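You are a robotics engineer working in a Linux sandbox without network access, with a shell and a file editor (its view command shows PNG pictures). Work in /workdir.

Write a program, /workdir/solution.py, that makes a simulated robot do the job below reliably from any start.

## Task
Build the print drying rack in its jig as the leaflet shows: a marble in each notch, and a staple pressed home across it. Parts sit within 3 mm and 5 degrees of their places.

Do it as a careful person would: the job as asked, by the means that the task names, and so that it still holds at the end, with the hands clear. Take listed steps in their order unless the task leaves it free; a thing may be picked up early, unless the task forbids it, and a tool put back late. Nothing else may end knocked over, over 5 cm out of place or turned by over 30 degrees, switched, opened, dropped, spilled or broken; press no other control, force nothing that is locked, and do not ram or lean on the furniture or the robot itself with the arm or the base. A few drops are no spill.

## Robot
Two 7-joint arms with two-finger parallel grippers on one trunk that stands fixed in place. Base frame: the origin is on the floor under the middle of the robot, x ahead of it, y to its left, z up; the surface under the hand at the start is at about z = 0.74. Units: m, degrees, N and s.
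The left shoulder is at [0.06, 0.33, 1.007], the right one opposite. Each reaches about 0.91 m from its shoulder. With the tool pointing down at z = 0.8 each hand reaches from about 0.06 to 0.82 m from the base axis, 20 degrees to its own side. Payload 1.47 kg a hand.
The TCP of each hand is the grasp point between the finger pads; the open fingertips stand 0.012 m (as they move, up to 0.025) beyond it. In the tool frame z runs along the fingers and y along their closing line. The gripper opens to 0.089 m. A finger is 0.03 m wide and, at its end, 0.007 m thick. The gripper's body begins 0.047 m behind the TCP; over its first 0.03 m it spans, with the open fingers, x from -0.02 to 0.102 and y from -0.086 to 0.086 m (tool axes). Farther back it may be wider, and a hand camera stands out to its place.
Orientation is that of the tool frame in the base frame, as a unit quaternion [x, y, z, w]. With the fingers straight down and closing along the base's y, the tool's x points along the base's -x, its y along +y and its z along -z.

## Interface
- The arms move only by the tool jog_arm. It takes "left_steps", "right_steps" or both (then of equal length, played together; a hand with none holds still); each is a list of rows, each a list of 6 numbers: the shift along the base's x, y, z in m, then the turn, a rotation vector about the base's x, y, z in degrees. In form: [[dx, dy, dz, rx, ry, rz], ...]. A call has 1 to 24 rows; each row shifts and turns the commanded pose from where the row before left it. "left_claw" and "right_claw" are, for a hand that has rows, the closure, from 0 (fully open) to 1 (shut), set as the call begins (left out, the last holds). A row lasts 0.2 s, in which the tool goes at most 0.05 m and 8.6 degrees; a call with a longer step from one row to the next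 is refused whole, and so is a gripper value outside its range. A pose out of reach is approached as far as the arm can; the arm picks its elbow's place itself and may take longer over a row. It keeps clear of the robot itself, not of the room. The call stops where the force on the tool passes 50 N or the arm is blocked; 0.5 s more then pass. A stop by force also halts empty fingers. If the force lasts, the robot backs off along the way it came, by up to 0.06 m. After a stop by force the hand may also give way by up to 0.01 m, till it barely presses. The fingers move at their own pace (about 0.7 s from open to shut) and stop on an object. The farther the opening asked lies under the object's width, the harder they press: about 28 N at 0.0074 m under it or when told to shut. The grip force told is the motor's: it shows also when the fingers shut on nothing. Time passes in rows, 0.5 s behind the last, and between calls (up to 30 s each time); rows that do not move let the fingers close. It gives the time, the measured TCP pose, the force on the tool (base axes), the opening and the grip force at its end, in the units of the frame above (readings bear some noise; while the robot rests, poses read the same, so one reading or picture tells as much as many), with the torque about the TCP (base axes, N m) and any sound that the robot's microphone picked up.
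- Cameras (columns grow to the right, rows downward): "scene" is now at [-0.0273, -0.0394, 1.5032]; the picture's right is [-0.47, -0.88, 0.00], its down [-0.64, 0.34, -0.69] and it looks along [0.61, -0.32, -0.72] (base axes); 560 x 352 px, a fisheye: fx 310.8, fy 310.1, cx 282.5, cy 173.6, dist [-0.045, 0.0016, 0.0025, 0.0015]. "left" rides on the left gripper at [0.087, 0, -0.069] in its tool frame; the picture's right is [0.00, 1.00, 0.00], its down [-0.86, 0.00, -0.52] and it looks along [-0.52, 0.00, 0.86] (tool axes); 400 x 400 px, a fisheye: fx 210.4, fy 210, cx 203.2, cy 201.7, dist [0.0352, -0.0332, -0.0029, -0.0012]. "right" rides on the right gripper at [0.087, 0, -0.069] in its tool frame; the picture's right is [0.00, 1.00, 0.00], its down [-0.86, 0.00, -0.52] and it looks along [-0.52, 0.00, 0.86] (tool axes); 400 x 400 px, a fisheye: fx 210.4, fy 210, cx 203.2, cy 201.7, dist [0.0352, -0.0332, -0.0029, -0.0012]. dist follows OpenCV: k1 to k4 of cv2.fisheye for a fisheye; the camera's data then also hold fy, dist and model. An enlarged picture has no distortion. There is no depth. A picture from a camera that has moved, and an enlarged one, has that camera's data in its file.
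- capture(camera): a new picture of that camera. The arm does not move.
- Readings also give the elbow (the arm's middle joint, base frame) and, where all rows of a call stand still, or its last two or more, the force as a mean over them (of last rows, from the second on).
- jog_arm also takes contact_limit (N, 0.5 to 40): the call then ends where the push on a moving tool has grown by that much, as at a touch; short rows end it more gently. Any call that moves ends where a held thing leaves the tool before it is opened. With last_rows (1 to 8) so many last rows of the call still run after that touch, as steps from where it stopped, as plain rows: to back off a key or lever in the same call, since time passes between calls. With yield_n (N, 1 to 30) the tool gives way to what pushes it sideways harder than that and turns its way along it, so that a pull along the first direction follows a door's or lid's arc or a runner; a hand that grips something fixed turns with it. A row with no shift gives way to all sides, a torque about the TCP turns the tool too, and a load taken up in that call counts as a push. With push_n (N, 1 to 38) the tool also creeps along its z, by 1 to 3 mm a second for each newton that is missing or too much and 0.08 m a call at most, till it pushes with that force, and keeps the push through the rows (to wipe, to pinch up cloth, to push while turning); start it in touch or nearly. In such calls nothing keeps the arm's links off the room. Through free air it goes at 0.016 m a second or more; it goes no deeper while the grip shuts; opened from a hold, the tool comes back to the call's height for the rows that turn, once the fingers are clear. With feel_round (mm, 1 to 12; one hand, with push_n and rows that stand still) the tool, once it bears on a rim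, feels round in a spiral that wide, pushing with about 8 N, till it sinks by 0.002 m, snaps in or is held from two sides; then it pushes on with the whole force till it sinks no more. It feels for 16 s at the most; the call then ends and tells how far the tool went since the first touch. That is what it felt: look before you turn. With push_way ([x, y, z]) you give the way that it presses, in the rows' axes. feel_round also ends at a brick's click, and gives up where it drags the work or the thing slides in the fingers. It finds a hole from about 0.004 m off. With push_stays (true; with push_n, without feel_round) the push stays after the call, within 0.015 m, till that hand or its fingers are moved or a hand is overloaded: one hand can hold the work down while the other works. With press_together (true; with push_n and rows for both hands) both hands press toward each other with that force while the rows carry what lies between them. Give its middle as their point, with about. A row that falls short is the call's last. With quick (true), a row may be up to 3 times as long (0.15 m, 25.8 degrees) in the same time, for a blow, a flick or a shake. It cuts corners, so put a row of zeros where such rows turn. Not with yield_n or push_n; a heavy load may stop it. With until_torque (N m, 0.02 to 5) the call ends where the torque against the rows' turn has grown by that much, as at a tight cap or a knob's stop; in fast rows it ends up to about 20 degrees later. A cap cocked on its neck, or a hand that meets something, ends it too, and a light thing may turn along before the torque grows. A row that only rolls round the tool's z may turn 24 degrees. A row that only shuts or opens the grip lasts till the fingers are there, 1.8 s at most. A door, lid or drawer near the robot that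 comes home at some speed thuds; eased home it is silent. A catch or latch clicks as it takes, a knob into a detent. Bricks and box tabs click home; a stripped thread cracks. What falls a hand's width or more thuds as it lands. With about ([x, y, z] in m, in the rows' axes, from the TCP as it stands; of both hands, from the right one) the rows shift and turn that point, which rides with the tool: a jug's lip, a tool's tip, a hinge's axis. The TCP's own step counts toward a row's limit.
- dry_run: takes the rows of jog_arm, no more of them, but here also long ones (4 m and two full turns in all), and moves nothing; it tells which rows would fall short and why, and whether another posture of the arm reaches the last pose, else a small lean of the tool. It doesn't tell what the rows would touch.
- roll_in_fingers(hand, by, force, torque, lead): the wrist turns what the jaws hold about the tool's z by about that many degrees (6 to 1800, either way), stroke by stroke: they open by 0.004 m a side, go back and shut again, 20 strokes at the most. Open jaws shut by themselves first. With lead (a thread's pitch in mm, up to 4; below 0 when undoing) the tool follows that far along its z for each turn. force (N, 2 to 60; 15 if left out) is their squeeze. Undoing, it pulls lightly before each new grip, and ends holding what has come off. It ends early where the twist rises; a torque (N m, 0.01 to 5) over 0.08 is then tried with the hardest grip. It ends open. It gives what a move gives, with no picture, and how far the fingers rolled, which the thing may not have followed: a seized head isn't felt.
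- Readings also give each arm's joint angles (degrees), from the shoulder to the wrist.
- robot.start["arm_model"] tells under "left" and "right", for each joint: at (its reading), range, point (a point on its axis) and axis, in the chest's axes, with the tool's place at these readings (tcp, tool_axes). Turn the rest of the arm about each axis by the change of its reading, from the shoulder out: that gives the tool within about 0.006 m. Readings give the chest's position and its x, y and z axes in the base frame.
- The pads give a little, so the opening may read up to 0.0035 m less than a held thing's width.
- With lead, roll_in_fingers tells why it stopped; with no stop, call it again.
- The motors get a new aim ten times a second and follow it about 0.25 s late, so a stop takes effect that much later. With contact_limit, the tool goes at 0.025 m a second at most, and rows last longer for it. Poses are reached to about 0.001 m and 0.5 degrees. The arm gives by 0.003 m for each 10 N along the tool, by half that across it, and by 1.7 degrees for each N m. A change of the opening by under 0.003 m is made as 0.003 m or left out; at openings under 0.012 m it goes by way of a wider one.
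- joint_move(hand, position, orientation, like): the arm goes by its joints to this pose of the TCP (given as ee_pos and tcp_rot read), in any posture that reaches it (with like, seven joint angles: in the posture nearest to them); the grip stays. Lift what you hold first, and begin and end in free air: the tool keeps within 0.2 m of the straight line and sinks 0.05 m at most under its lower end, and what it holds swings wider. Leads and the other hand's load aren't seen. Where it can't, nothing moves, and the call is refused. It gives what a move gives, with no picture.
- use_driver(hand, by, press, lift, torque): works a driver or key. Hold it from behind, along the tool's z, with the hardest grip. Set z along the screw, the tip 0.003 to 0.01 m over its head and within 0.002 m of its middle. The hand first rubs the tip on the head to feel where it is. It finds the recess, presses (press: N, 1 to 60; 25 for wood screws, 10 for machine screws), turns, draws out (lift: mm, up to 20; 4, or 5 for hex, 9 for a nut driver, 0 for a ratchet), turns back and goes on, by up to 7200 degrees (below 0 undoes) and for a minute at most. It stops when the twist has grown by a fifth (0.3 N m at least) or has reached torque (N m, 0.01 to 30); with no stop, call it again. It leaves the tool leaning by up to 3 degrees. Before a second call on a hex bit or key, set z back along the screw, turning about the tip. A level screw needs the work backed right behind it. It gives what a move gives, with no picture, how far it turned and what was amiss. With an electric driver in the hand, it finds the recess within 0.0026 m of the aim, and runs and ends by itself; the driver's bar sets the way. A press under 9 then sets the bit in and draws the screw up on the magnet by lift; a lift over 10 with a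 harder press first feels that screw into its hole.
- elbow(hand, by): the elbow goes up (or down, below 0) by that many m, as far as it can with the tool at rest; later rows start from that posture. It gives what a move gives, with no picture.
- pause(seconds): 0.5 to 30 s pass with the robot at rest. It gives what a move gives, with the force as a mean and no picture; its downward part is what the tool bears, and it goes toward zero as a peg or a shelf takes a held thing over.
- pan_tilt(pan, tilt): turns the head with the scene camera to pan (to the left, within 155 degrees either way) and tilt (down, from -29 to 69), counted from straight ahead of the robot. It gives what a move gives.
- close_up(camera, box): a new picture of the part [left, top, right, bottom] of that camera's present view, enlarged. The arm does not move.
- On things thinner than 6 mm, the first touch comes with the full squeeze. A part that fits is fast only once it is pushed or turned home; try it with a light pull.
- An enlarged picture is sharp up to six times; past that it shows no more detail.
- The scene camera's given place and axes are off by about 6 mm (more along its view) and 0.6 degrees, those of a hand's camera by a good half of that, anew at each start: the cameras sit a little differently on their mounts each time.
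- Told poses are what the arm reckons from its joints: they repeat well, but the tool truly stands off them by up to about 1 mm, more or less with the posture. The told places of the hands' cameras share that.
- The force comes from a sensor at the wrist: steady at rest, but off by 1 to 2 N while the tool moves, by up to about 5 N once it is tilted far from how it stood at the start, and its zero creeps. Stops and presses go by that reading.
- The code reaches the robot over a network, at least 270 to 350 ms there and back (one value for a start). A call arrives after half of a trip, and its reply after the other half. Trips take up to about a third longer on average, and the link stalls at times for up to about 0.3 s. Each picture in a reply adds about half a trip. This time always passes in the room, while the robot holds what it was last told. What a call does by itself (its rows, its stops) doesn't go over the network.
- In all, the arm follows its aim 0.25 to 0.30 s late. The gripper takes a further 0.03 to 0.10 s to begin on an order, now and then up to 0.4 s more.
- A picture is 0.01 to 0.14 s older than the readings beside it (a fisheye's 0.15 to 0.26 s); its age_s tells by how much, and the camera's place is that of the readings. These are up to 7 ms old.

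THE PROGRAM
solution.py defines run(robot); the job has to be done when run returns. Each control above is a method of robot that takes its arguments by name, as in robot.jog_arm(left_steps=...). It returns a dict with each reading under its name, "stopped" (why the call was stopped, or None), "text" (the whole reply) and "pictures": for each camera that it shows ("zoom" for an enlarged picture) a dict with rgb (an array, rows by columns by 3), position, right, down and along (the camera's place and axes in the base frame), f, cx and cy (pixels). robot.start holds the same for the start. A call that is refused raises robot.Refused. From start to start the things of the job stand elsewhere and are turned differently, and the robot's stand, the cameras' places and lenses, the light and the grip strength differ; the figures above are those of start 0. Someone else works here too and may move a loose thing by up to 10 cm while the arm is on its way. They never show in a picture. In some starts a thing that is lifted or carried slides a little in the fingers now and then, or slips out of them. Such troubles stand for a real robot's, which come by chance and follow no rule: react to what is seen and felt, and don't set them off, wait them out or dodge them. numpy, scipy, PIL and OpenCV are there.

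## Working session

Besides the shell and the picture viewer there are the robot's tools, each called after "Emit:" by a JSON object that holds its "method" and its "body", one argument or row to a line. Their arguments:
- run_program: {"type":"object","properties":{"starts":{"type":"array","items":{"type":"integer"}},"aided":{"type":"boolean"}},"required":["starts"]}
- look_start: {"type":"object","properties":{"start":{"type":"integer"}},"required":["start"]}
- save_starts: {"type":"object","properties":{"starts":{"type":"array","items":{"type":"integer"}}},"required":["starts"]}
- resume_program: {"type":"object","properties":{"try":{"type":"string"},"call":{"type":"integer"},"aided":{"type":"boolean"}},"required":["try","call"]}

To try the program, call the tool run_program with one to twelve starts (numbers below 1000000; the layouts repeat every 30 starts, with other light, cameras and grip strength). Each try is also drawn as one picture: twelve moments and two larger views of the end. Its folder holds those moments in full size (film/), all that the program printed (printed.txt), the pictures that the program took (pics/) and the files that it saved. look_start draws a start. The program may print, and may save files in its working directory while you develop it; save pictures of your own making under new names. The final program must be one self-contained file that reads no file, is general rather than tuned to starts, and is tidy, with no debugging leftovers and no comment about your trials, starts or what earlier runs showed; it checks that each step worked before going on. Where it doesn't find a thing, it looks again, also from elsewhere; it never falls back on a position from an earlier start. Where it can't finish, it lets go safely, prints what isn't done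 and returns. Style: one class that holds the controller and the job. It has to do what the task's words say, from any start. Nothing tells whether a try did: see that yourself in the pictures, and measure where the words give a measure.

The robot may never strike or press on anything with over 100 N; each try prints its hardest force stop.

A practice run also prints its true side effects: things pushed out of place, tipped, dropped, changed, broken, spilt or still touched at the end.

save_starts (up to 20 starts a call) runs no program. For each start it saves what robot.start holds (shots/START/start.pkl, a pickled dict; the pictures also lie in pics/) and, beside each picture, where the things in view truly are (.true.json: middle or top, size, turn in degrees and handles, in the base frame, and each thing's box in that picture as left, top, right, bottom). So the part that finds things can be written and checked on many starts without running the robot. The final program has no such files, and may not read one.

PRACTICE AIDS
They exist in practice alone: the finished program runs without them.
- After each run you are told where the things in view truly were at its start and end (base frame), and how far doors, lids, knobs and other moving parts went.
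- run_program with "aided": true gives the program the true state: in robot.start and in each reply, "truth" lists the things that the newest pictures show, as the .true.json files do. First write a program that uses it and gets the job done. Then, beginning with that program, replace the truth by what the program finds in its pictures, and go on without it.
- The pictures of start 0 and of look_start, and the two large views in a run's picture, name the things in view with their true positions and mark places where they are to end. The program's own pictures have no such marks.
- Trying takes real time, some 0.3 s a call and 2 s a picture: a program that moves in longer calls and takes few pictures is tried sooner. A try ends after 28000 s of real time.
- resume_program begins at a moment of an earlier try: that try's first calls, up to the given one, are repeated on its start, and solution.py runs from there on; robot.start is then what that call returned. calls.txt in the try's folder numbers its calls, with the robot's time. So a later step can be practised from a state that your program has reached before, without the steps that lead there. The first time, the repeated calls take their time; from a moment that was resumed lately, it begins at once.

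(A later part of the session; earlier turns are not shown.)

Emit:
{"method": "run_program", "body": {
  "starts": [390,391,392,393,394,395,396,397,398,399]
}}

```text
start 390: the program ran to its end; ended at 526 s after 244 calls; force stops 0; side effects: none; picture: runs/044_start390/film.png
truly, at the start (base frame, m): notched rail middle [0.437, -0.227, 0.753], turned 58.0 degrees; blue marble middle [0.646, -0.314, 0.75], turned -158.0 degrees; blue marble middle [0.604, -0.108, 0.759], turned -129.0 degrees; blue marble middle [0.609, -0.212, 0.759], turned 47.0 degrees; wire staple middle [0.5, -0.005, 0.757], turned -90.0 degrees; wire staple middle [0.545, -0.005, 0.757], turned -90.0 degrees; wire staple middle [0.59, -0.005, 0.757], turned -90.0 degrees; white sample box right front ear middle [0.478, 0.187, 0.741], turned to -0.0 degrees (shut 90.0, open 0.0); blue bundle middle [0.565, 0.105, 0.748], turned 0.0 degrees; white sample box right side middle [0.565, 0.187, 0.741], turned to 0.0 degrees (shut 90.0, open 0.0); drying rack leaflet middle [0.798, -0.248, 0.873], turned -96.0 degrees; white sample box inner wall middle [0.418, 0.34, 0.741], turned to -0.0 degrees (shut 90.0, open 0.0); white sample box wall top middle [0.447, 0.34, 0.741], turned to -0.0 degrees (shut 90.0, open 0.0); white sample box front wall middle [0.477, 0.34, 0.741], turned to -0.0 degrees (shut 90.0, open 0.0); white sample box right back ear middle [0.653, 0.187, 0.741], turned to 0.0 degrees (shut 90.0, open 0.0)
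truly, at the end (base frame, m): notched rail middle [0.585, -0.205, 0.762], turned -90.0 degrees; blue marble middle [0.583, -0.125, 0.763], turned -68.0 degrees; blue marble middle [0.584, -0.278, 0.763], turned 28.0 degrees; blue marble middle [0.584, -0.204, 0.763], turned 47.0 degrees; wire staple middle [0.582, -0.281, 0.768], turned -90.0 degrees; wire staple middle [0.582, -0.205, 0.768], turned -90.0 degrees; wire staple middle [0.582, -0.129, 0.768], turned -90.0 degrees; drying rack leaflet middle [0.798, -0.248, 0.873], turned -96.0 degrees; white sample box inner wall middle [0.418, 0.34, 0.741], turned to -0.0 degrees (shut 90.0, open 0.0); white sample box wall top middle [0.447, 0.34, 0.741], turned to -0.0 degrees (shut 90.0, open 0.0); white sample box front wall middle [0.477, 0.34, 0.741], turned to -0.0 degrees (shut 90.0, open 0.0); white sample box right front ear middle [0.478, 0.187, 0.741], turned to -0.0 degrees (shut 90.0, open 0.0); blue bundle middle [0.565, 0.105, 0.748], turned 0.0 degrees; white sample box middle [0.565, 0.34, 0.741], turned -90.0 degrees; white sample box right side middle [0.565, 0.187, 0.741], turned to 0.0 degrees (shut 90.0, open 0.0); white sample box left front ear middle [0.478, 0.493, 0.741], turned to -0.0 degrees (shut 90.0, open 0.0)
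truly, parts that move: white sample box right front ear turns from 90 (shut) to 0 (open) degrees: -0 at the start, -0 to -0 on the way, -0 at the end; white sample box right side turns from 90 (shut) to 0 (open) degrees: 0 at the start, 0 to 0 on the way, 0 at the end; white sample box inner wall turns from 90 (shut) to 0 (open) degrees: -0 at the start, -0 to -0 on the way, -0 at the end; white sample box wall top turns from 90 (shut) to 0 (open) degrees: -0 at the start, -0 to -0 on the way, -0 at the end; white sample box front wall turns from 90 (shut) to 0 (open) degrees: -0 at the start, -0 to -0 on the way, -0 at the end; white sample box right back ear turns from 90 (shut) to 0 (open) degrees: 0 at the start, 0 to 0 on the way, 0 at the end; white sample box left front ear turns from 90 (shut) to 0 (open) degrees: -0 at the start, -0 to -0 on the way, -0 at the end; white sample box right lid wing turns from 90 (shut) to 0 (open) degrees: 0 at the start, 0 to 0 on the way, 0 at the end

start 391: the program ran to its end; ended at 438 s after 192 calls; force stops 0; side effects: none; picture: runs/044_start391/film.png
truly, at the start (base frame, m): notched rail middle [0.442, -0.258, 0.753], turned -114.0 degrees; blue marble middle [0.485, -0.497, 0.75], turned 150.0 degrees; blue marble middle [0.567, -0.483, 0.75], turned -164.0 degrees; blue marble middle [0.629, -0.496, 0.75], turned -125.0 degrees; wire staple middle [0.5, -0.055, 0.757], turned -90.0 degrees; wire staple middle [0.545, -0.055, 0.757], turned -90.0 degrees; wire staple middle [0.59, -0.055, 0.757], turned -90.0 degrees; blue bundle middle [0.565, 0.055, 0.748], turned 0.0 degrees; white sample box right side middle [0.565, 0.137, 0.741], turned to 0.0 degrees (shut 90.0, open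 0.0); white sample box right front ear middle [0.478, 0.137, 0.741], turned to -0.0 degrees (shut 90.0, open 0.0); white sample box right back ear middle [0.653, 0.137, 0.741], turned to 0.0 degrees (shut 90.0, open 0.0); white sample box right lid wing middle [0.74, 0.149, 0.741], turned to 0.0 degrees (shut 90.0, open 0.0); white sample box middle [0.565, 0.29, 0.741], turned -90.0 degrees; white sample box front wall middle [0.477, 0.29, 0.741], turned to -0.0 degrees (shut 90.0, open 0.0); white sample box wall top middle [0.447, 0.29, 0.741], turned to -0.0 degrees (shut 90.0, open 0.0); white sample box back wall middle [0.654, 0.29, 0.741], turned to -0.0 degrees (shut 90.0, open 0.0)
truly, at the end (base frame, m): notched rail middle [0.585, -0.255, 0.762], turned -90.0 degrees; blue marble middle [0.583, -0.253, 0.763], turned -29.0 degrees; blue marble middle [0.583, -0.177, 0.763], turned 16.0 degrees; blue marble middle [0.583, -0.329, 0.763], turned 56.0 degrees; wire staple middle [0.582, -0.331, 0.768], turned -90.0 degrees; wire staple middle [0.582, -0.255, 0.768], turned -90.0 degrees; wire staple middle [0.581, -0.179, 0.768], turned -90.0 degrees; drying rack leaflet middle [0.792, -0.29, 0.873], turned -81.0 degrees; white sample box inner wall middle [0.418, 0.29, 0.741], turned to -0.0 degrees (shut 90.0, open 0.0); white sample box wall top middle [0.447, 0.29, 0.741], turned to -0.0 degrees (shut 90.0, open 0.0); white sample box front wall middle [0.477, 0.29, 0.741], turned to -0.0 degrees (shut 90.0, open 0.0); blue bundle middle [0.565, 0.055, 0.748], turned 0.0 degrees; white sample box right front ear middle [0.478, 0.137, 0.741], turned to -0.0 degrees (shut 90.0, open 0.0); white sample box middle [0.565, 0.29, 0.741], turned -90.0 degrees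; white sample box left front ear middle [0.478, 0.443, 0.741], turned to -0.0 degrees (shut 90.0, open 0.0); white sample box right side middle [0.565, 0.137, 0.741], turned to 0.0 degrees (shut 90.0, open 0.0)
truly, parts that move: white sample box right side turns from 90 (shut) to 0 (open) degrees: 0 at the start, 0 to 0 on the way, 0 at the end; white sample box right front ear turns from 90 (shut) to 0 (open) degrees: -0 at the start, -0 to -0 on the way, -0 at the end; white sample box right back ear turns from 90 (shut) to 0 (open) degrees: 0 at the start, 0 to 0 on the way, 0 at the end; white sample box right lid wing turns from 90 (shut) to 0 (open) degrees: 0 at the start, 0 to 0 on the way, 0 at the end; white sample box front wall turns from 90 (shut) to 0 (open) degrees: -0 at the start, -0 to -0 on the way, -0 at the end; white sample box wall top turns from 90 (shut) to 0 (open) degrees: -0 at the start, -0 to -0 on the way, -0 at the end; white sample box back wall turns from 90 (shut) to 0 (open) degrees: -0 at the start, -0 to -0 on the way, -0 at the end; white sample box inner wall turns from 90 (shut) to 0 (open) degrees: -0 at the start, -0 to -0 on the way, -0 at the end

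start 392: the program ran to its end; ended at 442 s after 198 calls; force stops 0; side effects: none; picture: runs/044_start392/film.png
truly, at the start (base frame, m): notched rail middle [0.506, -0.19, 0.753], turned -94.0 degrees; blue marble middle [0.744, -0.453, 0.75], turned -53.0 degrees; blue marble middle [0.624, -0.202, 0.75], turned 178.0 degrees; blue marble middle [0.607, -0.472, 0.75], turned 112.0 degrees; wire staple middle [0.6, -0.005, 0.757], turned -90.0 degrees; wire staple middle [0.645, -0.005, 0.757], turned -90.0 degrees; white sample box right front ear middle [0.578, 0.187, 0.741], turned to -0.0 degrees (shut 90.0, open 0.0); blue bundle middle [0.665, 0.105, 0.748], turned 0.0 degrees; white sample box inner wall middle [0.518, 0.34, 0.741], turned to -0.0 degrees (shut 90.0, open 0.0); white sample box right side middle [0.665, 0.187, 0.741], turned to 0.0 degrees (shut 90.0, open 0.0); white sample box wall top middle [0.547, 0.34, 0.741], turned to -0.0 degrees (shut 90.0, open 0.0); white sample box front wall middle [0.577, 0.34, 0.741], turned to -0.0 degrees (shut 90.0, open 0.0); white sample box middle [0.665, 0.34, 0.741], turned -90.0 degrees; white sample box right back ear middle [0.753, 0.187, 0.741], turned to 0.0 degrees (shut 90.0, open 0.0); drying rack leaflet middle [0.888, -0.16, 0.873], turned -99.0 degrees
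truly, at the end (base frame, m): notched rail middle [0.686, -0.205, 0.762], turned -90.0 degrees; blue marble middle [0.682, -0.278, 0.763], turned 128.0 degrees; blue marble middle [0.683, -0.127, 0.763], turned -92.0 degrees; blue marble middle [0.683, -0.202, 0.763], turned -64.0 degrees; wire staple middle [0.682, -0.281, 0.768], turned -90.0 degrees; wire staple middle [0.683, -0.205, 0.768], turned -90.0 degrees; wire staple middle [0.683, -0.129, 0.768], turned -90.0 degrees; drying rack leaflet middle [0.888, -0.16, 0.873], turned -99.0 degrees; blue bundle middle [0.665, 0.105, 0.748], turned 0.0 degrees; white sample box inner wall middle [0.518, 0.34, 0.741], turned to -0.0 degrees (shut 90.0, open 0.0); white sample box wall top middle [0.547, 0.34, 0.741], turned to -0.0 degrees (shut 90.0, open 0.0); white sample box front wall middle [0.577, 0.34, 0.741], turned to -0.0 degrees (shut 90.0, open 0.0); white sample box right front ear middle [0.578, 0.187, 0.741], turned to -0.0 degrees (shut 90.0, open 0.0); white sample box right side middle [0.665, 0.187, 0.741], turned to 0.0 degrees (shut 90.0, open 0.0); white sample box right back ear middle [0.753, 0.187, 0.741], turned to 0.0 degrees (shut 90.0, open 0.0); white sample box middle [0.665, 0.34, 0.741], turned -90.0 degrees
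truly, parts that move: white sample box right front ear turns from 90 (shut) to 0 (open) degrees: -0 at the start, -0 to -0 on the way, -0 at the end; white sample box inner wall turns from 90 (shut) to 0 (open) degrees: -0 at the start, -0 to -0 on the way, -0 at the end; white sample box right side turns from 90 (shut) to 0 (open) degrees: 0 at the start, 0 to 0 on the way, 0 at the end; white sample box wall top turns from 90 (shut) to 0 (open) degrees: -0 at the start, -0 to -0 on the way, -0 at the end; white sample box front wall turns from 90 (shut) to 0 (open) degrees: -0 at the start, -0 to -0 on the way, -0 at the end; white sample box right back ear turns from 90 (shut) to 0 (open) degrees: 0 at the start, 0 to 0 on the way, 0 at the end; white sample box left front ear turns from 90 (shut) to 0 (open) degrees: -0 at the start, -0 to -0 on the way, -0 at the end; white sample box right lid wing turns from 90 (shut) to 0 (open) degrees: 0 at the start, 0 to 0 on the way, 0 at the end

start 393: the program ran to its end; ended at 421 s after 200 calls; force stops 0; side effects: none; picture: runs/044_start393/film.png
truly, at the start (base frame, m): notched rail middle [0.44, -0.233, 0.753], turned -87.0 degrees; blue marble middle [0.515, -0.157, 0.75], turned 145.0 degrees; blue marble middle [0.671, -0.273, 0.75], turned 40.0 degrees; wire staple middle [0.5, -0.005, 0.757], turned -90.0 degrees; wire staple middle [0.545, -0.005, 0.757], turned -90.0 degrees; wire staple middle [0.59, -0.005, 0.757], turned -90.0 degrees; white sample box right front ear middle [0.478, 0.187, 0.741], turned to -0.0 degrees (shut 90.0, open 0.0); blue bundle middle [0.565, 0.105, 0.748], turned 0.0 degrees; white sample box right side middle [0.565, 0.187, 0.741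], turned to 0.0 degrees (shut 90.0, open 0.0); white sample box inner wall middle [0.418, 0.34, 0.741], turned to -0.0 degrees (shut 90.0, open 0.0); white sample box wall top middle [0.447, 0.34, 0.741], turned to -0.0 degrees (shut 90.0, open 0.0); white sample box front wall middle [0.477, 0.34, 0.741], turned to -0.0 degrees (shut 90.0, open 0.0); white sample box right back ear middle [0.653, 0.187, 0.741], turned to 0.0 degrees (shut 90.0, open 0.0)
truly, at the end (base frame, m): notched rail middle [0.585, -0.205, 0.762], turned -90.0 degrees; blue marble middle [0.583, -0.201, 0.763], turned -128.0 degrees; blue marble middle [0.583, -0.126, 0.763], turned -125.0 degrees; blue marble middle [0.584, -0.278, 0.763], turned 85.0 degrees; wire staple middle [0.582, -0.281, 0.768], turned -90.0 degrees; wire staple middle [0.582, -0.205, 0.768], turned -90.0 degrees; wire staple middle [0.582, -0.129, 0.768], turned -89.0 degrees; drying rack leaflet middle [0.836, -0.156, 0.873], turned -99.0 degrees; white sample box inner wall middle [0.418, 0.34, 0.741], turned to -0.0 degrees (shut 90.0, open 0.0); white sample box wall top middle [0.447, 0.34, 0.741], turned to -0.0 degrees (shut 90.0, open 0.0); white sample box front wall middle [0.477, 0.34, 0.741], turned to -0.0 degrees (shut 90.0, open 0.0); white sample box right front ear middle [0.478, 0.187, 0.741], turned to -0.0 degrees (shut 90.0, open 0.0); blue bundle middle [0.565, 0.105, 0.748], turned 0.0 degrees; white sample box middle [0.565, 0.34, 0.741], turned -90.0 degrees; white sample box right side middle [0.565, 0.187, 0.741], turned to 0.0 degrees (shut 90.0, open 0.0); white sample box left front ear middle [0.478, 0.493, 0.741], turned to -0.0 degrees (shut 90.0, open 0.0)
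truly, parts that move: white sample box right front ear turns from 90 (shut) to 0 (open) degrees: -0 at the start, -0 to -0 on the way, -0 at the end; white sample box right side turns from 90 (shut) to 0 (open) degrees: 0 at the start, 0 to 0 on the way, 0 at the end; white sample box inner wall turns from 90 (shut) to 0 (open) degrees: -0 at the start, -0 to -0 on the way, -0 at the end; white sample box wall top turns from 90 (shut) to 0 (open) degrees: -0 at the start, -0 to -0 on the way, -0 at the end; white sample box front wall turns from 90 (shut) to 0 (open) degrees: -0 at the start, -0 to -0 on the way, -0 at the end; white sample box right back ear turns from 90 (shut) to 0 (open) degrees: 0 at the start, 0 to 0 on the way, 0 at the end; white sample box left front ear turns from 90 (shut) to 0 (open) degrees: -0 at the start, -0 to -0 on the way, -0 at the end; white sample box back wall turns from 90 (shut) to 0 (open) degrees: -0 at the start, -0 to -0 on the way, -0 at the end

start 394: the program ran to its end; ended at 463 s after 215 calls; force stops 0; side effects: none; picture: runs/044_start394/film.png
truly, at the start (base frame, m): notched rail middle [0.471, -0.261, 0.753], turned -95.0 degrees; blue marble middle [0.647, -0.215, 0.75], turned -9.0 degrees; blue marble middle [0.414, -0.472, 0.75], turned 87.0 degrees; blue marble middle [0.572, -0.24, 0.759], turned -35.0 degrees; wire staple middle [0.5, -0.055, 0.757], turned -90.0 degrees; wire staple middle [0.545, -0.055, 0.757], turned -90.0 degrees; wire staple middle [0.59, -0.055, 0.757], turned -90.0 degrees; blue bundle middle [0.565, 0.055, 0.748], turned 0.0 degrees; white sample box right front ear middle [0.478, 0.137, 0.741], turned to -0.0 degrees (shut 90.0, open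 0.0); white sample box right side middle [0.565, 0.137, 0.741], turned to 0.0 degrees (shut 90.0, open 0.0); white sample box right back ear middle [0.653, 0.137, 0.741], turned to 0.0 degrees (shut 90.0, open 0.0); white sample box wall top middle [0.447, 0.29, 0.741], turned to -0.0 degrees (shut 90.0, open 0.0); white sample box front wall middle [0.477, 0.29, 0.741], turned to -0.0 degrees (shut 90.0, open 0.0); white sample box inner wall middle [0.418, 0.29, 0.741], turned to -0.0 degrees (shut 90.0, open 0.0); white sample box right lid wing middle [0.739, 0.149, 0.741], turned to 0.0 degrees (shut 90.0, open 0.0); white sample box middle [0.565, 0.29, 0.741], turned -90.0 degrees
truly, at the end (base frame, m): notched rail middle [0.585, -0.255, 0.762], turned -90.0 degrees; blue marble middle [0.583, -0.176, 0.763], turned 81.0 degrees; blue marble middle [0.583, -0.328, 0.763], turned -93.0 degrees; blue marble middle [0.582, -0.253, 0.763], turned -35.0 degrees; wire staple middle [0.582, -0.331, 0.768], turned -90.0 degrees; wire staple middle [0.582, -0.255, 0.768], turned -90.0 degrees; wire staple middle [0.582, -0.179, 0.768], turned -90.0 degrees; drying rack leaflet middle [0.841, -0.271, 0.873], turned -76.0 degrees; white sample box inner wall middle [0.418, 0.29, 0.741], turned to -0.0 degrees (shut 90.0, open 0.0); white sample box wall top middle [0.447, 0.29, 0.741], turned to -0.0 degrees (shut 90.0, open 0.0); white sample box front wall middle [0.477, 0.29, 0.741], turned to -0.0 degrees (shut 90.0, open 0.0); blue bundle middle [0.565, 0.055, 0.748], turned 0.0 degrees; white sample box right front ear middle [0.478, 0.137, 0.741], turned to -0.0 degrees (shut 90.0, open 0.0); white sample box middle [0.565, 0.29, 0.741], turned -90.0 degrees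; white sample box left front ear middle [0.478, 0.443, 0.741], turned to -0.0 degrees (shut 90.0, open 0.0); white sample box right side middle [0.565, 0.137, 0.741], turned to 0.0 degrees (shut 90.0, open 0.0)
truly, parts that move: white sample box right front ear turns from 90 (shut) to 0 (open) degrees: -0 at the start, -0 to -0 on the way, -0 at the end; white sample box right side turns from 90 (shut) to 0 (open) degrees: 0 at the start, 0 to 0 on the way, 0 at the end; white sample box right back ear turns from 90 (shut) to 0 (open) degrees: 0 at the start, 0 to 0 on the way, 0 at the end; white sample box wall top turns from 90 (shut) to 0 (open) degrees: -0 at the start, -0 to -0 on the way, -0 at the end; white sample box front wall turns from 90 (shut) to 0 (open) degrees: -0 at the start, -0 to -0 on the way, -0 at the end; white sample box inner wall turns from 90 (shut) to 0 (open) degrees: -0 at the start, -0 to -0 on the way, -0 at the end; white sample box right lid wing turns from 90 (shut) to 0 (open) degrees: 0 at the start, 0 to 0 on the way, 0 at the end; white sample box left front ear turns from 90 (shut) to 0 (open) degrees: -0 at the start, -0 to -0 on the way, -0 at the end

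start 395: the program ran to its end; ended at 503 s after 221 calls; force stops 0; side effects: none; picture: runs/044_start395/film.png
truly, at the start (base frame, m): notched rail middle [0.442, -0.213, 0.753], turned 90.0 degrees; blue marble middle [0.61, -0.233, 0.75], turned -157.0 degrees; blue marble middle [0.425, -0.446, 0.75], turned -127.0 degrees; blue marble middle [0.542, -0.228, 0.759], turned 57.0 degrees; wire staple middle [0.45, -0.005, 0.757], turned -90.0 degrees; wire staple middle [0.495, -0.005, 0.757], turned -90.0 degrees; wire staple middle [0.54, -0.005, 0.757], turned -90.0 degrees; blue bundle middle [0.515, 0.105, 0.748], turned 0.0 degrees; white sample box right front ear middle [0.428, 0.187, 0.741], turned to -0.0 degrees (shut 90.0, open 0.0); white sample box right side middle [0.515, 0.187, 0.741], turned to 0.0 degrees (shut 90.0, open 0.0); white sample box right back ear middle [0.603, 0.187, 0.741], turned to 0.0 degrees (shut 90.0, open 0.0); drying rack leaflet middle [0.77, -0.191, 0.873], turned -90.0 degrees; white sample box right lid wing middle [0.69, 0.199, 0.741], turned to 0.0 degrees (shut 90.0, open 0.0); white sample box front wall middle [0.427, 0.34, 0.741], turned to -0.0 degrees (shut 90.0, open 0.0); white sample box middle [0.515, 0.34, 0.741], turned -90.0 degrees; white sample box wall top middle [0.397, 0.34, 0.741], turned to -0.0 degrees (shut 90.0, open 0.0)
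truly, at the end (base frame, m): notched rail middle [0.535, -0.205, 0.762], turned -90.0 degrees; blue marble middle [0.534, -0.127, 0.763], turned -67.0 degrees; blue marble middle [0.534, -0.203, 0.763], turned 52.0 degrees; blue marble middle [0.534, -0.278, 0.763], turned 45.0 degrees; wire staple middle [0.532, -0.281, 0.768], turned -90.0 degrees; wire staple middle [0.532, -0.205, 0.768], turned -90.0 degrees; wire staple middle [0.533, -0.129, 0.768], turned -90.0 degrees; drying rack leaflet middle [0.77, -0.191, 0.873], turned -90.0 degrees; white sample box inner wall middle [0.368, 0.34, 0.741], turned to -0.0 degrees (shut 90.0, open 0.0); white sample box wall top middle [0.397, 0.34, 0.741], turned to -0.0 degrees (shut 90.0, open 0.0); white sample box front wall middle [0.427, 0.34, 0.741], turned to -0.0 degrees (shut 90.0, open 0.0); white sample box right front ear middle [0.428, 0.187, 0.741], turned to -0.0 degrees (shut 90.0, open 0.0); blue bundle middle [0.515, 0.105, 0.748], turned 0.0 degrees; white sample box middle [0.515, 0.34, 0.741], turned -90.0 degrees; white sample box right side middle [0.515, 0.187, 0.741], turned to 0.0 degrees (shut 90.0, open 0.0); white sample box left front ear middle [0.428, 0.493, 0.741], turned to -0.0 degrees (shut 90.0, open 0.0)
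truly, parts that move: white sample box right front ear turns from 90 (shut) to 0 (open) degrees: -0 at the start, -0 to -0 on the way, -0 at the end; white sample box right side turns from 90 (shut) to 0 (open) degrees: 0 at the start, 0 to 0 on the way, 0 at the end; white sample box right back ear turns from 90 (shut) to 0 (open) degrees: 0 at the start, 0 to 0 on the way, 0 at the end; white sample box right lid wing turns from 90 (shut) to 0 (open) degrees: 0 at the start, 0 to 0 on the way, 0 at the end; white sample box front wall turns from 90 (shut) to 0 (open) degrees: -0 at the start, -0 to -0 on the way, -0 at the end; white sample box wall top turns from 90 (shut) to 0 (open) degrees: -0 at the start, -0 to -0 on the way, -0 at the end; white sample box inner wall turns from 90 (shut) to 0 (open) degrees: -0 at the start, -0 to -0 on the way, -0 at the end; white sample box left front ear turns from 90 (shut) to 0 (open) degrees: -0 at the start, -0 to -0 on the way, -0 at the end

start 396: the program ran to its end; ended at 406 s after 194 calls; force stops 0; side effects: none; picture: runs/044_start396/film.png
truly, at the start (base frame, m): notched rail middle [0.379, -0.35, 0.753], turned -109.0 degrees; blue marble middle [0.592, -0.409, 0.75], turned -18.0 degrees; blue marble middle [0.677, -0.316, 0.75], turned -4.0 degrees; blue marble middle [0.612, -0.343, 0.75], turned -144.0 degrees; wire staple middle [0.45, -0.005, 0.757], turned -90.0 degrees; wire staple middle [0.495, -0.005, 0.757], turned -90.0 degrees; blue bundle middle [0.515, 0.105, 0.748], turned 0.0 degrees; white sample box right front ear middle [0.428, 0.187, 0.741], turned to -0.0 degrees (shut 90.0, open 0.0); white sample box right side middle [0.515, 0.187, 0.741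], turned to 0.0 degrees (shut 90.0, open 0.0); white sample box right back ear middle [0.603, 0.187, 0.741], turned to 0.0 degrees (shut 90.0, open 0.0); white sample box right lid wing middle [0.689, 0.199, 0.741], turned to 0.0 degrees (shut 90.0, open 0.0); white sample box front wall middle [0.427, 0.34, 0.741], turned to -0.0 degrees (shut 90.0, open 0.0); white sample box middle [0.515, 0.34, 0.741], turned -90.0 degrees; white sample box wall top middle [0.397, 0.34, 0.741], turned to -0.0 degrees (shut 90.0, open 0.0); white sample box inner wall middle [0.368, 0.34, 0.741], turned to -0.0 degrees (shut 90.0, open 0.0); white sample box back wall middle [0.603, 0.34, 0.741], turned to -0.0 degrees (shut 90.0, open 0.0)
truly, at the end (base frame, m): notched rail middle [0.535, -0.205, 0.762], turned -90.0 degrees; blue marble middle [0.533, -0.202, 0.763], turned 72.0 degrees; blue marble middle [0.533, -0.127, 0.763], turned 71.0 degrees; blue marble middle [0.534, -0.279, 0.763], turned 141.0 degrees; wire staple middle [0.532, -0.281, 0.768], turned -90.0 degrees; wire staple middle [0.532, -0.205, 0.768], turned -90.0 degrees; wire staple middle [0.532, -0.129, 0.768], turned -90.0 degrees; drying rack leaflet middle [0.785, -0.252, 0.873], turned -79.0 degrees; white sample box inner wall middle [0.368, 0.34, 0.741], turned to -0.0 degrees (shut 90.0, open 0.0); white sample box wall top middle [0.397, 0.34, 0.741], turned to -0.0 degrees (shut 90.0, open 0.0); white sample box front wall middle [0.427, 0.34, 0.741], turned to -0.0 degrees (shut 90.0, open 0.0); white sample box right front ear middle [0.428, 0.187, 0.741], turned to -0.0 degrees (shut 90.0, open 0.0); blue bundle middle [0.515, 0.105, 0.748], turned 0.0 degrees; white sample box middle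 [0.515, 0.34, 0.741], turned -90.0 degrees; white sample box right side middle [0.515, 0.187, 0.741], turned to 0.0 degrees (shut 90.0, open 0.0); white sample box left front ear middle [0.428, 0.493, 0.741], turned to -0.0 degrees (shut 90.0, open 0.0)
truly, parts that move: white sample box right front ear turns from 90 (shut) to 0 (open) degrees: -0 at the start, -0 to -0 on the way, -0 at the end; white sample box right side turns from 90 (shut) to 0 (open) degrees: 0 at the start, 0 to 0 on the way, 0 at the end; white sample box right back ear turns from 90 (shut) to 0 (open) degrees: 0 at the start, 0 to 0 on the way, 0 at the end; white sample box right lid wing turns from 90 (shut) to 0 (open) degrees: 0 at the start, 0 to 0 on the way, 0 at the end; white sample box front wall turns from 90 (shut) to 0 (open) degrees: -0 at the start, -0 to -0 on the way, -0 at the end; white sample box wall top turns from 90 (shut) to 0 (open) degrees: -0 at the start, -0 to -0 on the way, -0 at the end; white sample box inner wall turns from 90 (shut) to 0 (open) degrees: -0 at the start, -0 to -0 on the way, -0 at the end; white sample box back wall turns from 90 (shut) to 0 (open) degrees: -0 at the start, -0 to -0 on the way, -0 at the end

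start 397: the program ran to its end; ended at 452 s after 213 calls; force stops 0; side effects: none; picture: runs/044_start397/film.png
truly, at the start (base frame, m): notched rail middle [0.474, -0.308, 0.753], turned 87.0 degrees; blue marble middle [0.568, -0.545, 0.75], turned -21.0 degrees; blue marble middle [0.599, -0.263, 0.759], turned -15.0 degrees; blue marble middle [0.571, -0.436, 0.75], turned -164.0 degrees; wire staple middle [0.55, -0.105, 0.757], turned -90.0 degrees; wire staple middle [0.595, -0.105, 0.757], turned -90.0 degrees; wire staple middle [0.64, -0.105, 0.757], turned -90.0 degrees; white sample box right front ear middle [0.528, 0.087, 0.741], turned to -0.0 degrees (shut 90.0, open 0.0); blue bundle middle [0.615, 0.005, 0.748], turned 0.0 degrees; white sample box right side middle [0.615, 0.087, 0.741], turned to 0.0 degrees (shut 90.0, open 0.0); white sample box inner wall middle [0.468, 0.24, 0.741], turned to -0.0 degrees (shut 90.0, open 0.0); white sample box wall top middle [0.497, 0.24, 0.741], turned to -0.0 degrees (shut 90.0, open 0.0); white sample box front wall middle [0.527, 0.24, 0.741], turned to -0.0 degrees (shut 90.0, open 0.0); white sample box right back ear middle [0.703, 0.087, 0.741], turned to 0.0 degrees (shut 90.0, open 0.0); white sample box middle [0.615, 0.24, 0.741], turned -90.0 degrees; drying rack leaflet middle [0.798, -0.346, 0.873], turned -92.0 degrees
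truly, at the end (base frame, m): notched rail middle [0.636, -0.305, 0.762], turned -90.0 degrees; blue marble middle [0.634, -0.301, 0.763], turned 160.0 degrees; blue marble middle [0.634, -0.378, 0.763], turned -7.0 degrees; blue marble middle [0.633, -0.225, 0.763], turned -74.0 degrees; wire staple middle [0.633, -0.381, 0.768], turned -90.0 degrees; wire staple middle [0.633, -0.305, 0.768], turned -90.0 degrees; wire staple middle [0.633, -0.229, 0.768], turned -90.0 degrees; drying rack leaflet middle [0.798, -0.346, 0.873], turned -92.0 degrees; white sample box inner wall middle [0.468, 0.24, 0.741], turned to -0.0 degrees (shut 90.0, open 0.0); white sample box wall top middle [0.497, 0.24, 0.741], turned to -0.0 degrees (shut 90.0, open 0.0); blue bundle middle [0.615, 0.005, 0.748], turned 0.0 degrees; white sample box front wall middle [0.527, 0.24, 0.741], turned to -0.0 degrees (shut 90.0, open 0.0); white sample box left front ear middle [0.528, 0.393, 0.741], turned to -0.0 degrees (shut 90.0, open 0.0); white sample box right front ear middle [0.528, 0.087, 0.741], turned to -0.0 degrees (shut 90.0, open 0.0); white sample box middle [0.615, 0.24, 0.741], turned -90.0 degrees; white sample box left side middle [0.615, 0.393, 0.741], turned to 0.0 degrees (shut 90.0, open 0.0)
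truly, parts that move: white sample box right front ear turns from 90 (shut) to 0 (open) degrees: -0 at the start, -0 to -0 on the way, -0 at the end; white sample box right side turns from 90 (shut) to 0 (open) degrees: 0 at the start, 0 to 0 on the way, 0 at the end; white sample box inner wall turns from 90 (shut) to 0 (open) degrees: -0 at the start, -0 to -0 on the way, -0 at the end; white sample box wall top turns from 90 (shut) to 0 (open) degrees: -0 at the start, -0 to -0 on the way, -0 at the end; white sample box front wall turns from 90 (shut) to 0 (open) degrees: -0 at the start, -0 to -0 on the way, -0 at the end; white sample box right back ear turns from 90 (shut) to 0 (open) degrees: 0 at the start, 0 to 0 on the way, 0 at the end; white sample box left front ear turns from 90 (shut) to 0 (open) degrees: -0 at the start, -0 to -0 on the way, -0 at the end; white sample box left side turns from 90 (shut) to 0 (open) degrees: 0 at the start, 0 to 0 on the way, 0 at the end

start 398: the program ran to its end; ended at 415 s after 196 calls; force stops 0; side effects: none; picture: runs/044_start398/film.png
truly, at the start (base frame, m): notched rail middle [0.516, -0.27, 0.753], turned -91.0 degrees; blue marble middle [0.573, -0.227, 0.75], turned -168.0 degrees; blue marble middle [0.556, -0.498, 0.75], turned -135.0 degrees; blue marble middle [0.445, -0.298, 0.75], turned -134.0 degrees; wire staple middle [0.55, -0.055, 0.757], turned -90.0 degrees; wire staple middle [0.64, -0.055, 0.757], turned -90.0 degrees; blue bundle middle [0.615, 0.055, 0.748], turned 0.0 degrees; white sample box right front ear middle [0.528, 0.137, 0.741], turned to -0.0 degrees (shut 90.0, open 0.0); white sample box right side middle [0.615, 0.137, 0.741],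 turned to 0.0 degrees (shut 90.0, open 0.0); white sample box right back ear middle [0.703, 0.137, 0.741], turned to 0.0 degrees (shut 90.0, open 0.0); white sample box wall top middle [0.497, 0.29, 0.741], turned to -0.0 degrees (shut 90.0, open 0.0); white sample box front wall middle [0.527, 0.29, 0.741], turned to -0.0 degrees (shut 90.0, open 0.0); white sample box inner wall middle [0.468, 0.29, 0.741], turned to -0.0 degrees (shut 90.0, open 0.0); white sample box middle [0.615, 0.29, 0.741], turned -90.0 degrees; white sample box right lid wing middle [0.79, 0.149, 0.741], turned to 0.0 degrees (shut 90.0, open 0.0); white sample box back wall middle [0.704, 0.29, 0.741], turned to -0.0 degrees (shut 90.0, open 0.0)
truly, at the end (base frame, m): notched rail middle [0.635, -0.255, 0.762], turned -90.0 degrees; blue marble middle [0.633, -0.177, 0.763], turned -78.0 degrees; blue marble middle [0.633, -0.252, 0.763], turned 44.0 degrees; blue marble middle [0.633, -0.328, 0.763], turned -134.0 degrees; wire staple middle [0.632, -0.331, 0.768], turned -90.0 degrees; wire staple middle [0.632, -0.255, 0.768], turned -90.0 degrees; wire staple middle [0.632, -0.179, 0.768], turned -90.0 degrees; drying rack leaflet middle [0.871, -0.306, 0.873], turned -86.0 degrees; white sample box inner wall middle [0.468, 0.29, 0.741], turned to -0.0 degrees (shut 90.0, open 0.0); white sample box wall top middle [0.497, 0.29, 0.741], turned to -0.0 degrees (shut 90.0, open 0.0); blue bundle middle [0.615, 0.055, 0.748], turned 0.0 degrees; white sample box front wall middle [0.527, 0.29, 0.741], turned to -0.0 degrees (shut 90.0, open 0.0); white sample box right front ear middle [0.528, 0.137, 0.741], turned to -0.0 degrees (shut 90.0, open 0.0); white sample box left front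 ear middle [0.528, 0.443, 0.741], turned to -0.0 degrees (shut 90.0, open 0.0); white sample box middle [0.615, 0.29, 0.741], turned -90.0 degrees; white sample box right side middle [0.615, 0.137, 0.741], turned to 0.0 degrees (shut 90.0, open 0.0)
truly, parts that move: white sample box right front ear turns from 90 (shut) to 0 (open) degrees: -0 at the start, -0 to -0 on the way, -0 at the end; white sample box right side turns from 90 (shut) to 0 (open) degrees: 0 at the start, 0 to 0 on the way, 0 at the end; white sample box right back ear turns from 90 (shut) to 0 (open) degrees: 0 at the start, 0 to 0 on the way, 0 at the end; white sample box wall top turns from 90 (shut) to 0 (open) degrees: -0 at the start, -0 to -0 on the way, -0 at the end; white sample box front wall turns from 90 (shut) to 0 (open) degrees: -0 at the start, -0 to -0 on the way, -0 at the end; white sample box inner wall turns from 90 (shut) to 0 (open) degrees: -0 at the start, -0 to -0 on the way, -0 at the end; white sample box right lid wing turns from 90 (shut) to 0 (open) degrees: 0 at the start, 0 to 0 on the way, 0 at the end; white sample box back wall turns from 90 (shut) to 0 (open) degrees: -0 at the start, -0 to -0 on the way, -0 at the end

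start 399: the program ran to its end; ended at 401 s after 194 calls; force stops 0; side effects: none; picture: runs/044_start399/film.png
truly, at the start (base frame, m): notched rail middle [0.475, -0.229, 0.753], turned -97.0 degrees; blue marble middle [0.382, -0.252, 0.75], turned -11.0 degrees; blue marble middle [0.4, -0.29, 0.75], turned -118.0 degrees; blue marble middle [0.557, -0.403, 0.764], turned 142.0 degrees; wire staple middle [0.5, -0.005, 0.757], turned -90.0 degrees; white sample box right front ear middle [0.478, 0.187, 0.741], turned to -0.0 degrees (shut 90.0, open 0.0); blue bundle middle [0.565, 0.105, 0.748], turned 0.0 degrees; white sample box right side middle [0.565, 0.187, 0.741], turned to 0.0 degrees (shut 90.0, open 0.0)
truly, at the end (base frame, m): notched rail middle [0.586, -0.205, 0.762], turned -90.0 degrees; blue marble middle [0.583, -0.127, 0.763], turned -11.0 degrees; blue marble middle [0.583, -0.203, 0.763], turned -118.0 degrees; blue marble middle [0.583, -0.278, 0.763], turned -158.0 degrees; wire staple middle [0.583, -0.281, 0.768], turned -90.0 degrees; wire staple middle [0.583, -0.205, 0.768], turned -90.0 degrees; wire staple middle [0.583, -0.129, 0.768], turned -90.0 degrees; drying rack leaflet middle [0.84, -0.206, 0.873], turned -85.0 degrees; white sample box inner wall middle [0.418, 0.34, 0.741], turned to -0.0 degrees (shut 90.0, open 0.0); white sample box wall top middle [0.447, 0.34, 0.741], turned to -0.0 degrees (shut 90.0, open 0.0); white sample box front wall middle [0.477, 0.34, 0.741], turned to -0.0 degrees (shut 90.0, open 0.0); white sample box right front ear middle [0.478, 0.187, 0.741], turned to -0.0 degrees (shut 90.0, open 0.0); blue bundle middle [0.565, 0.105, 0.748], turned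 0.0 degrees; white sample box middle [0.565, 0.34, 0.741], turned -90.0 degrees; white sample box right side middle [0.565, 0.187, 0.741], turned to 0.0 degrees (shut 90.0, open 0.0); white sample box left front ear middle [0.478, 0.493, 0.741], turned to -0.0 degrees (shut 90.0, open 0.0)
truly, parts that move: white sample box right front ear turns from 90 (shut) to 0 (open) degrees: -0 at the start, -0 to -0 on the way, -0 at the end; white sample box right side turns from 90 (shut) to 0 (open) degrees: 0 at the start, 0 to 0 on the way, 0 at the end; white sample box inner wall turns from 90 (shut) to 0 (open) degrees: -0 at the start, -0 to -0 on the way, -0 at the end; white sample box wall top turns from 90 (shut) to 0 (open) degrees: -0 at the start, -0 to -0 on the way, -0 at the end; white sample box front wall turns from 90 (shut) to 0 (open) degrees: -0 at the start, -0 to -0 on the way, -0 at the end; white sample box left front ear turns from 90 (shut) to 0 (open) degrees: -0 at the start, -0 to -0 on the way, -0 at the end; white sample box back wall turns from 90 (shut) to 0 (open) degrees: -0 at the start, -0 to -0 on the way, -0 at the end; white sample box right back ear turns from 90 (shut) to 0 (open) degrees: 0 at the start, 0 to 0 on the way, 0 at the end
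```

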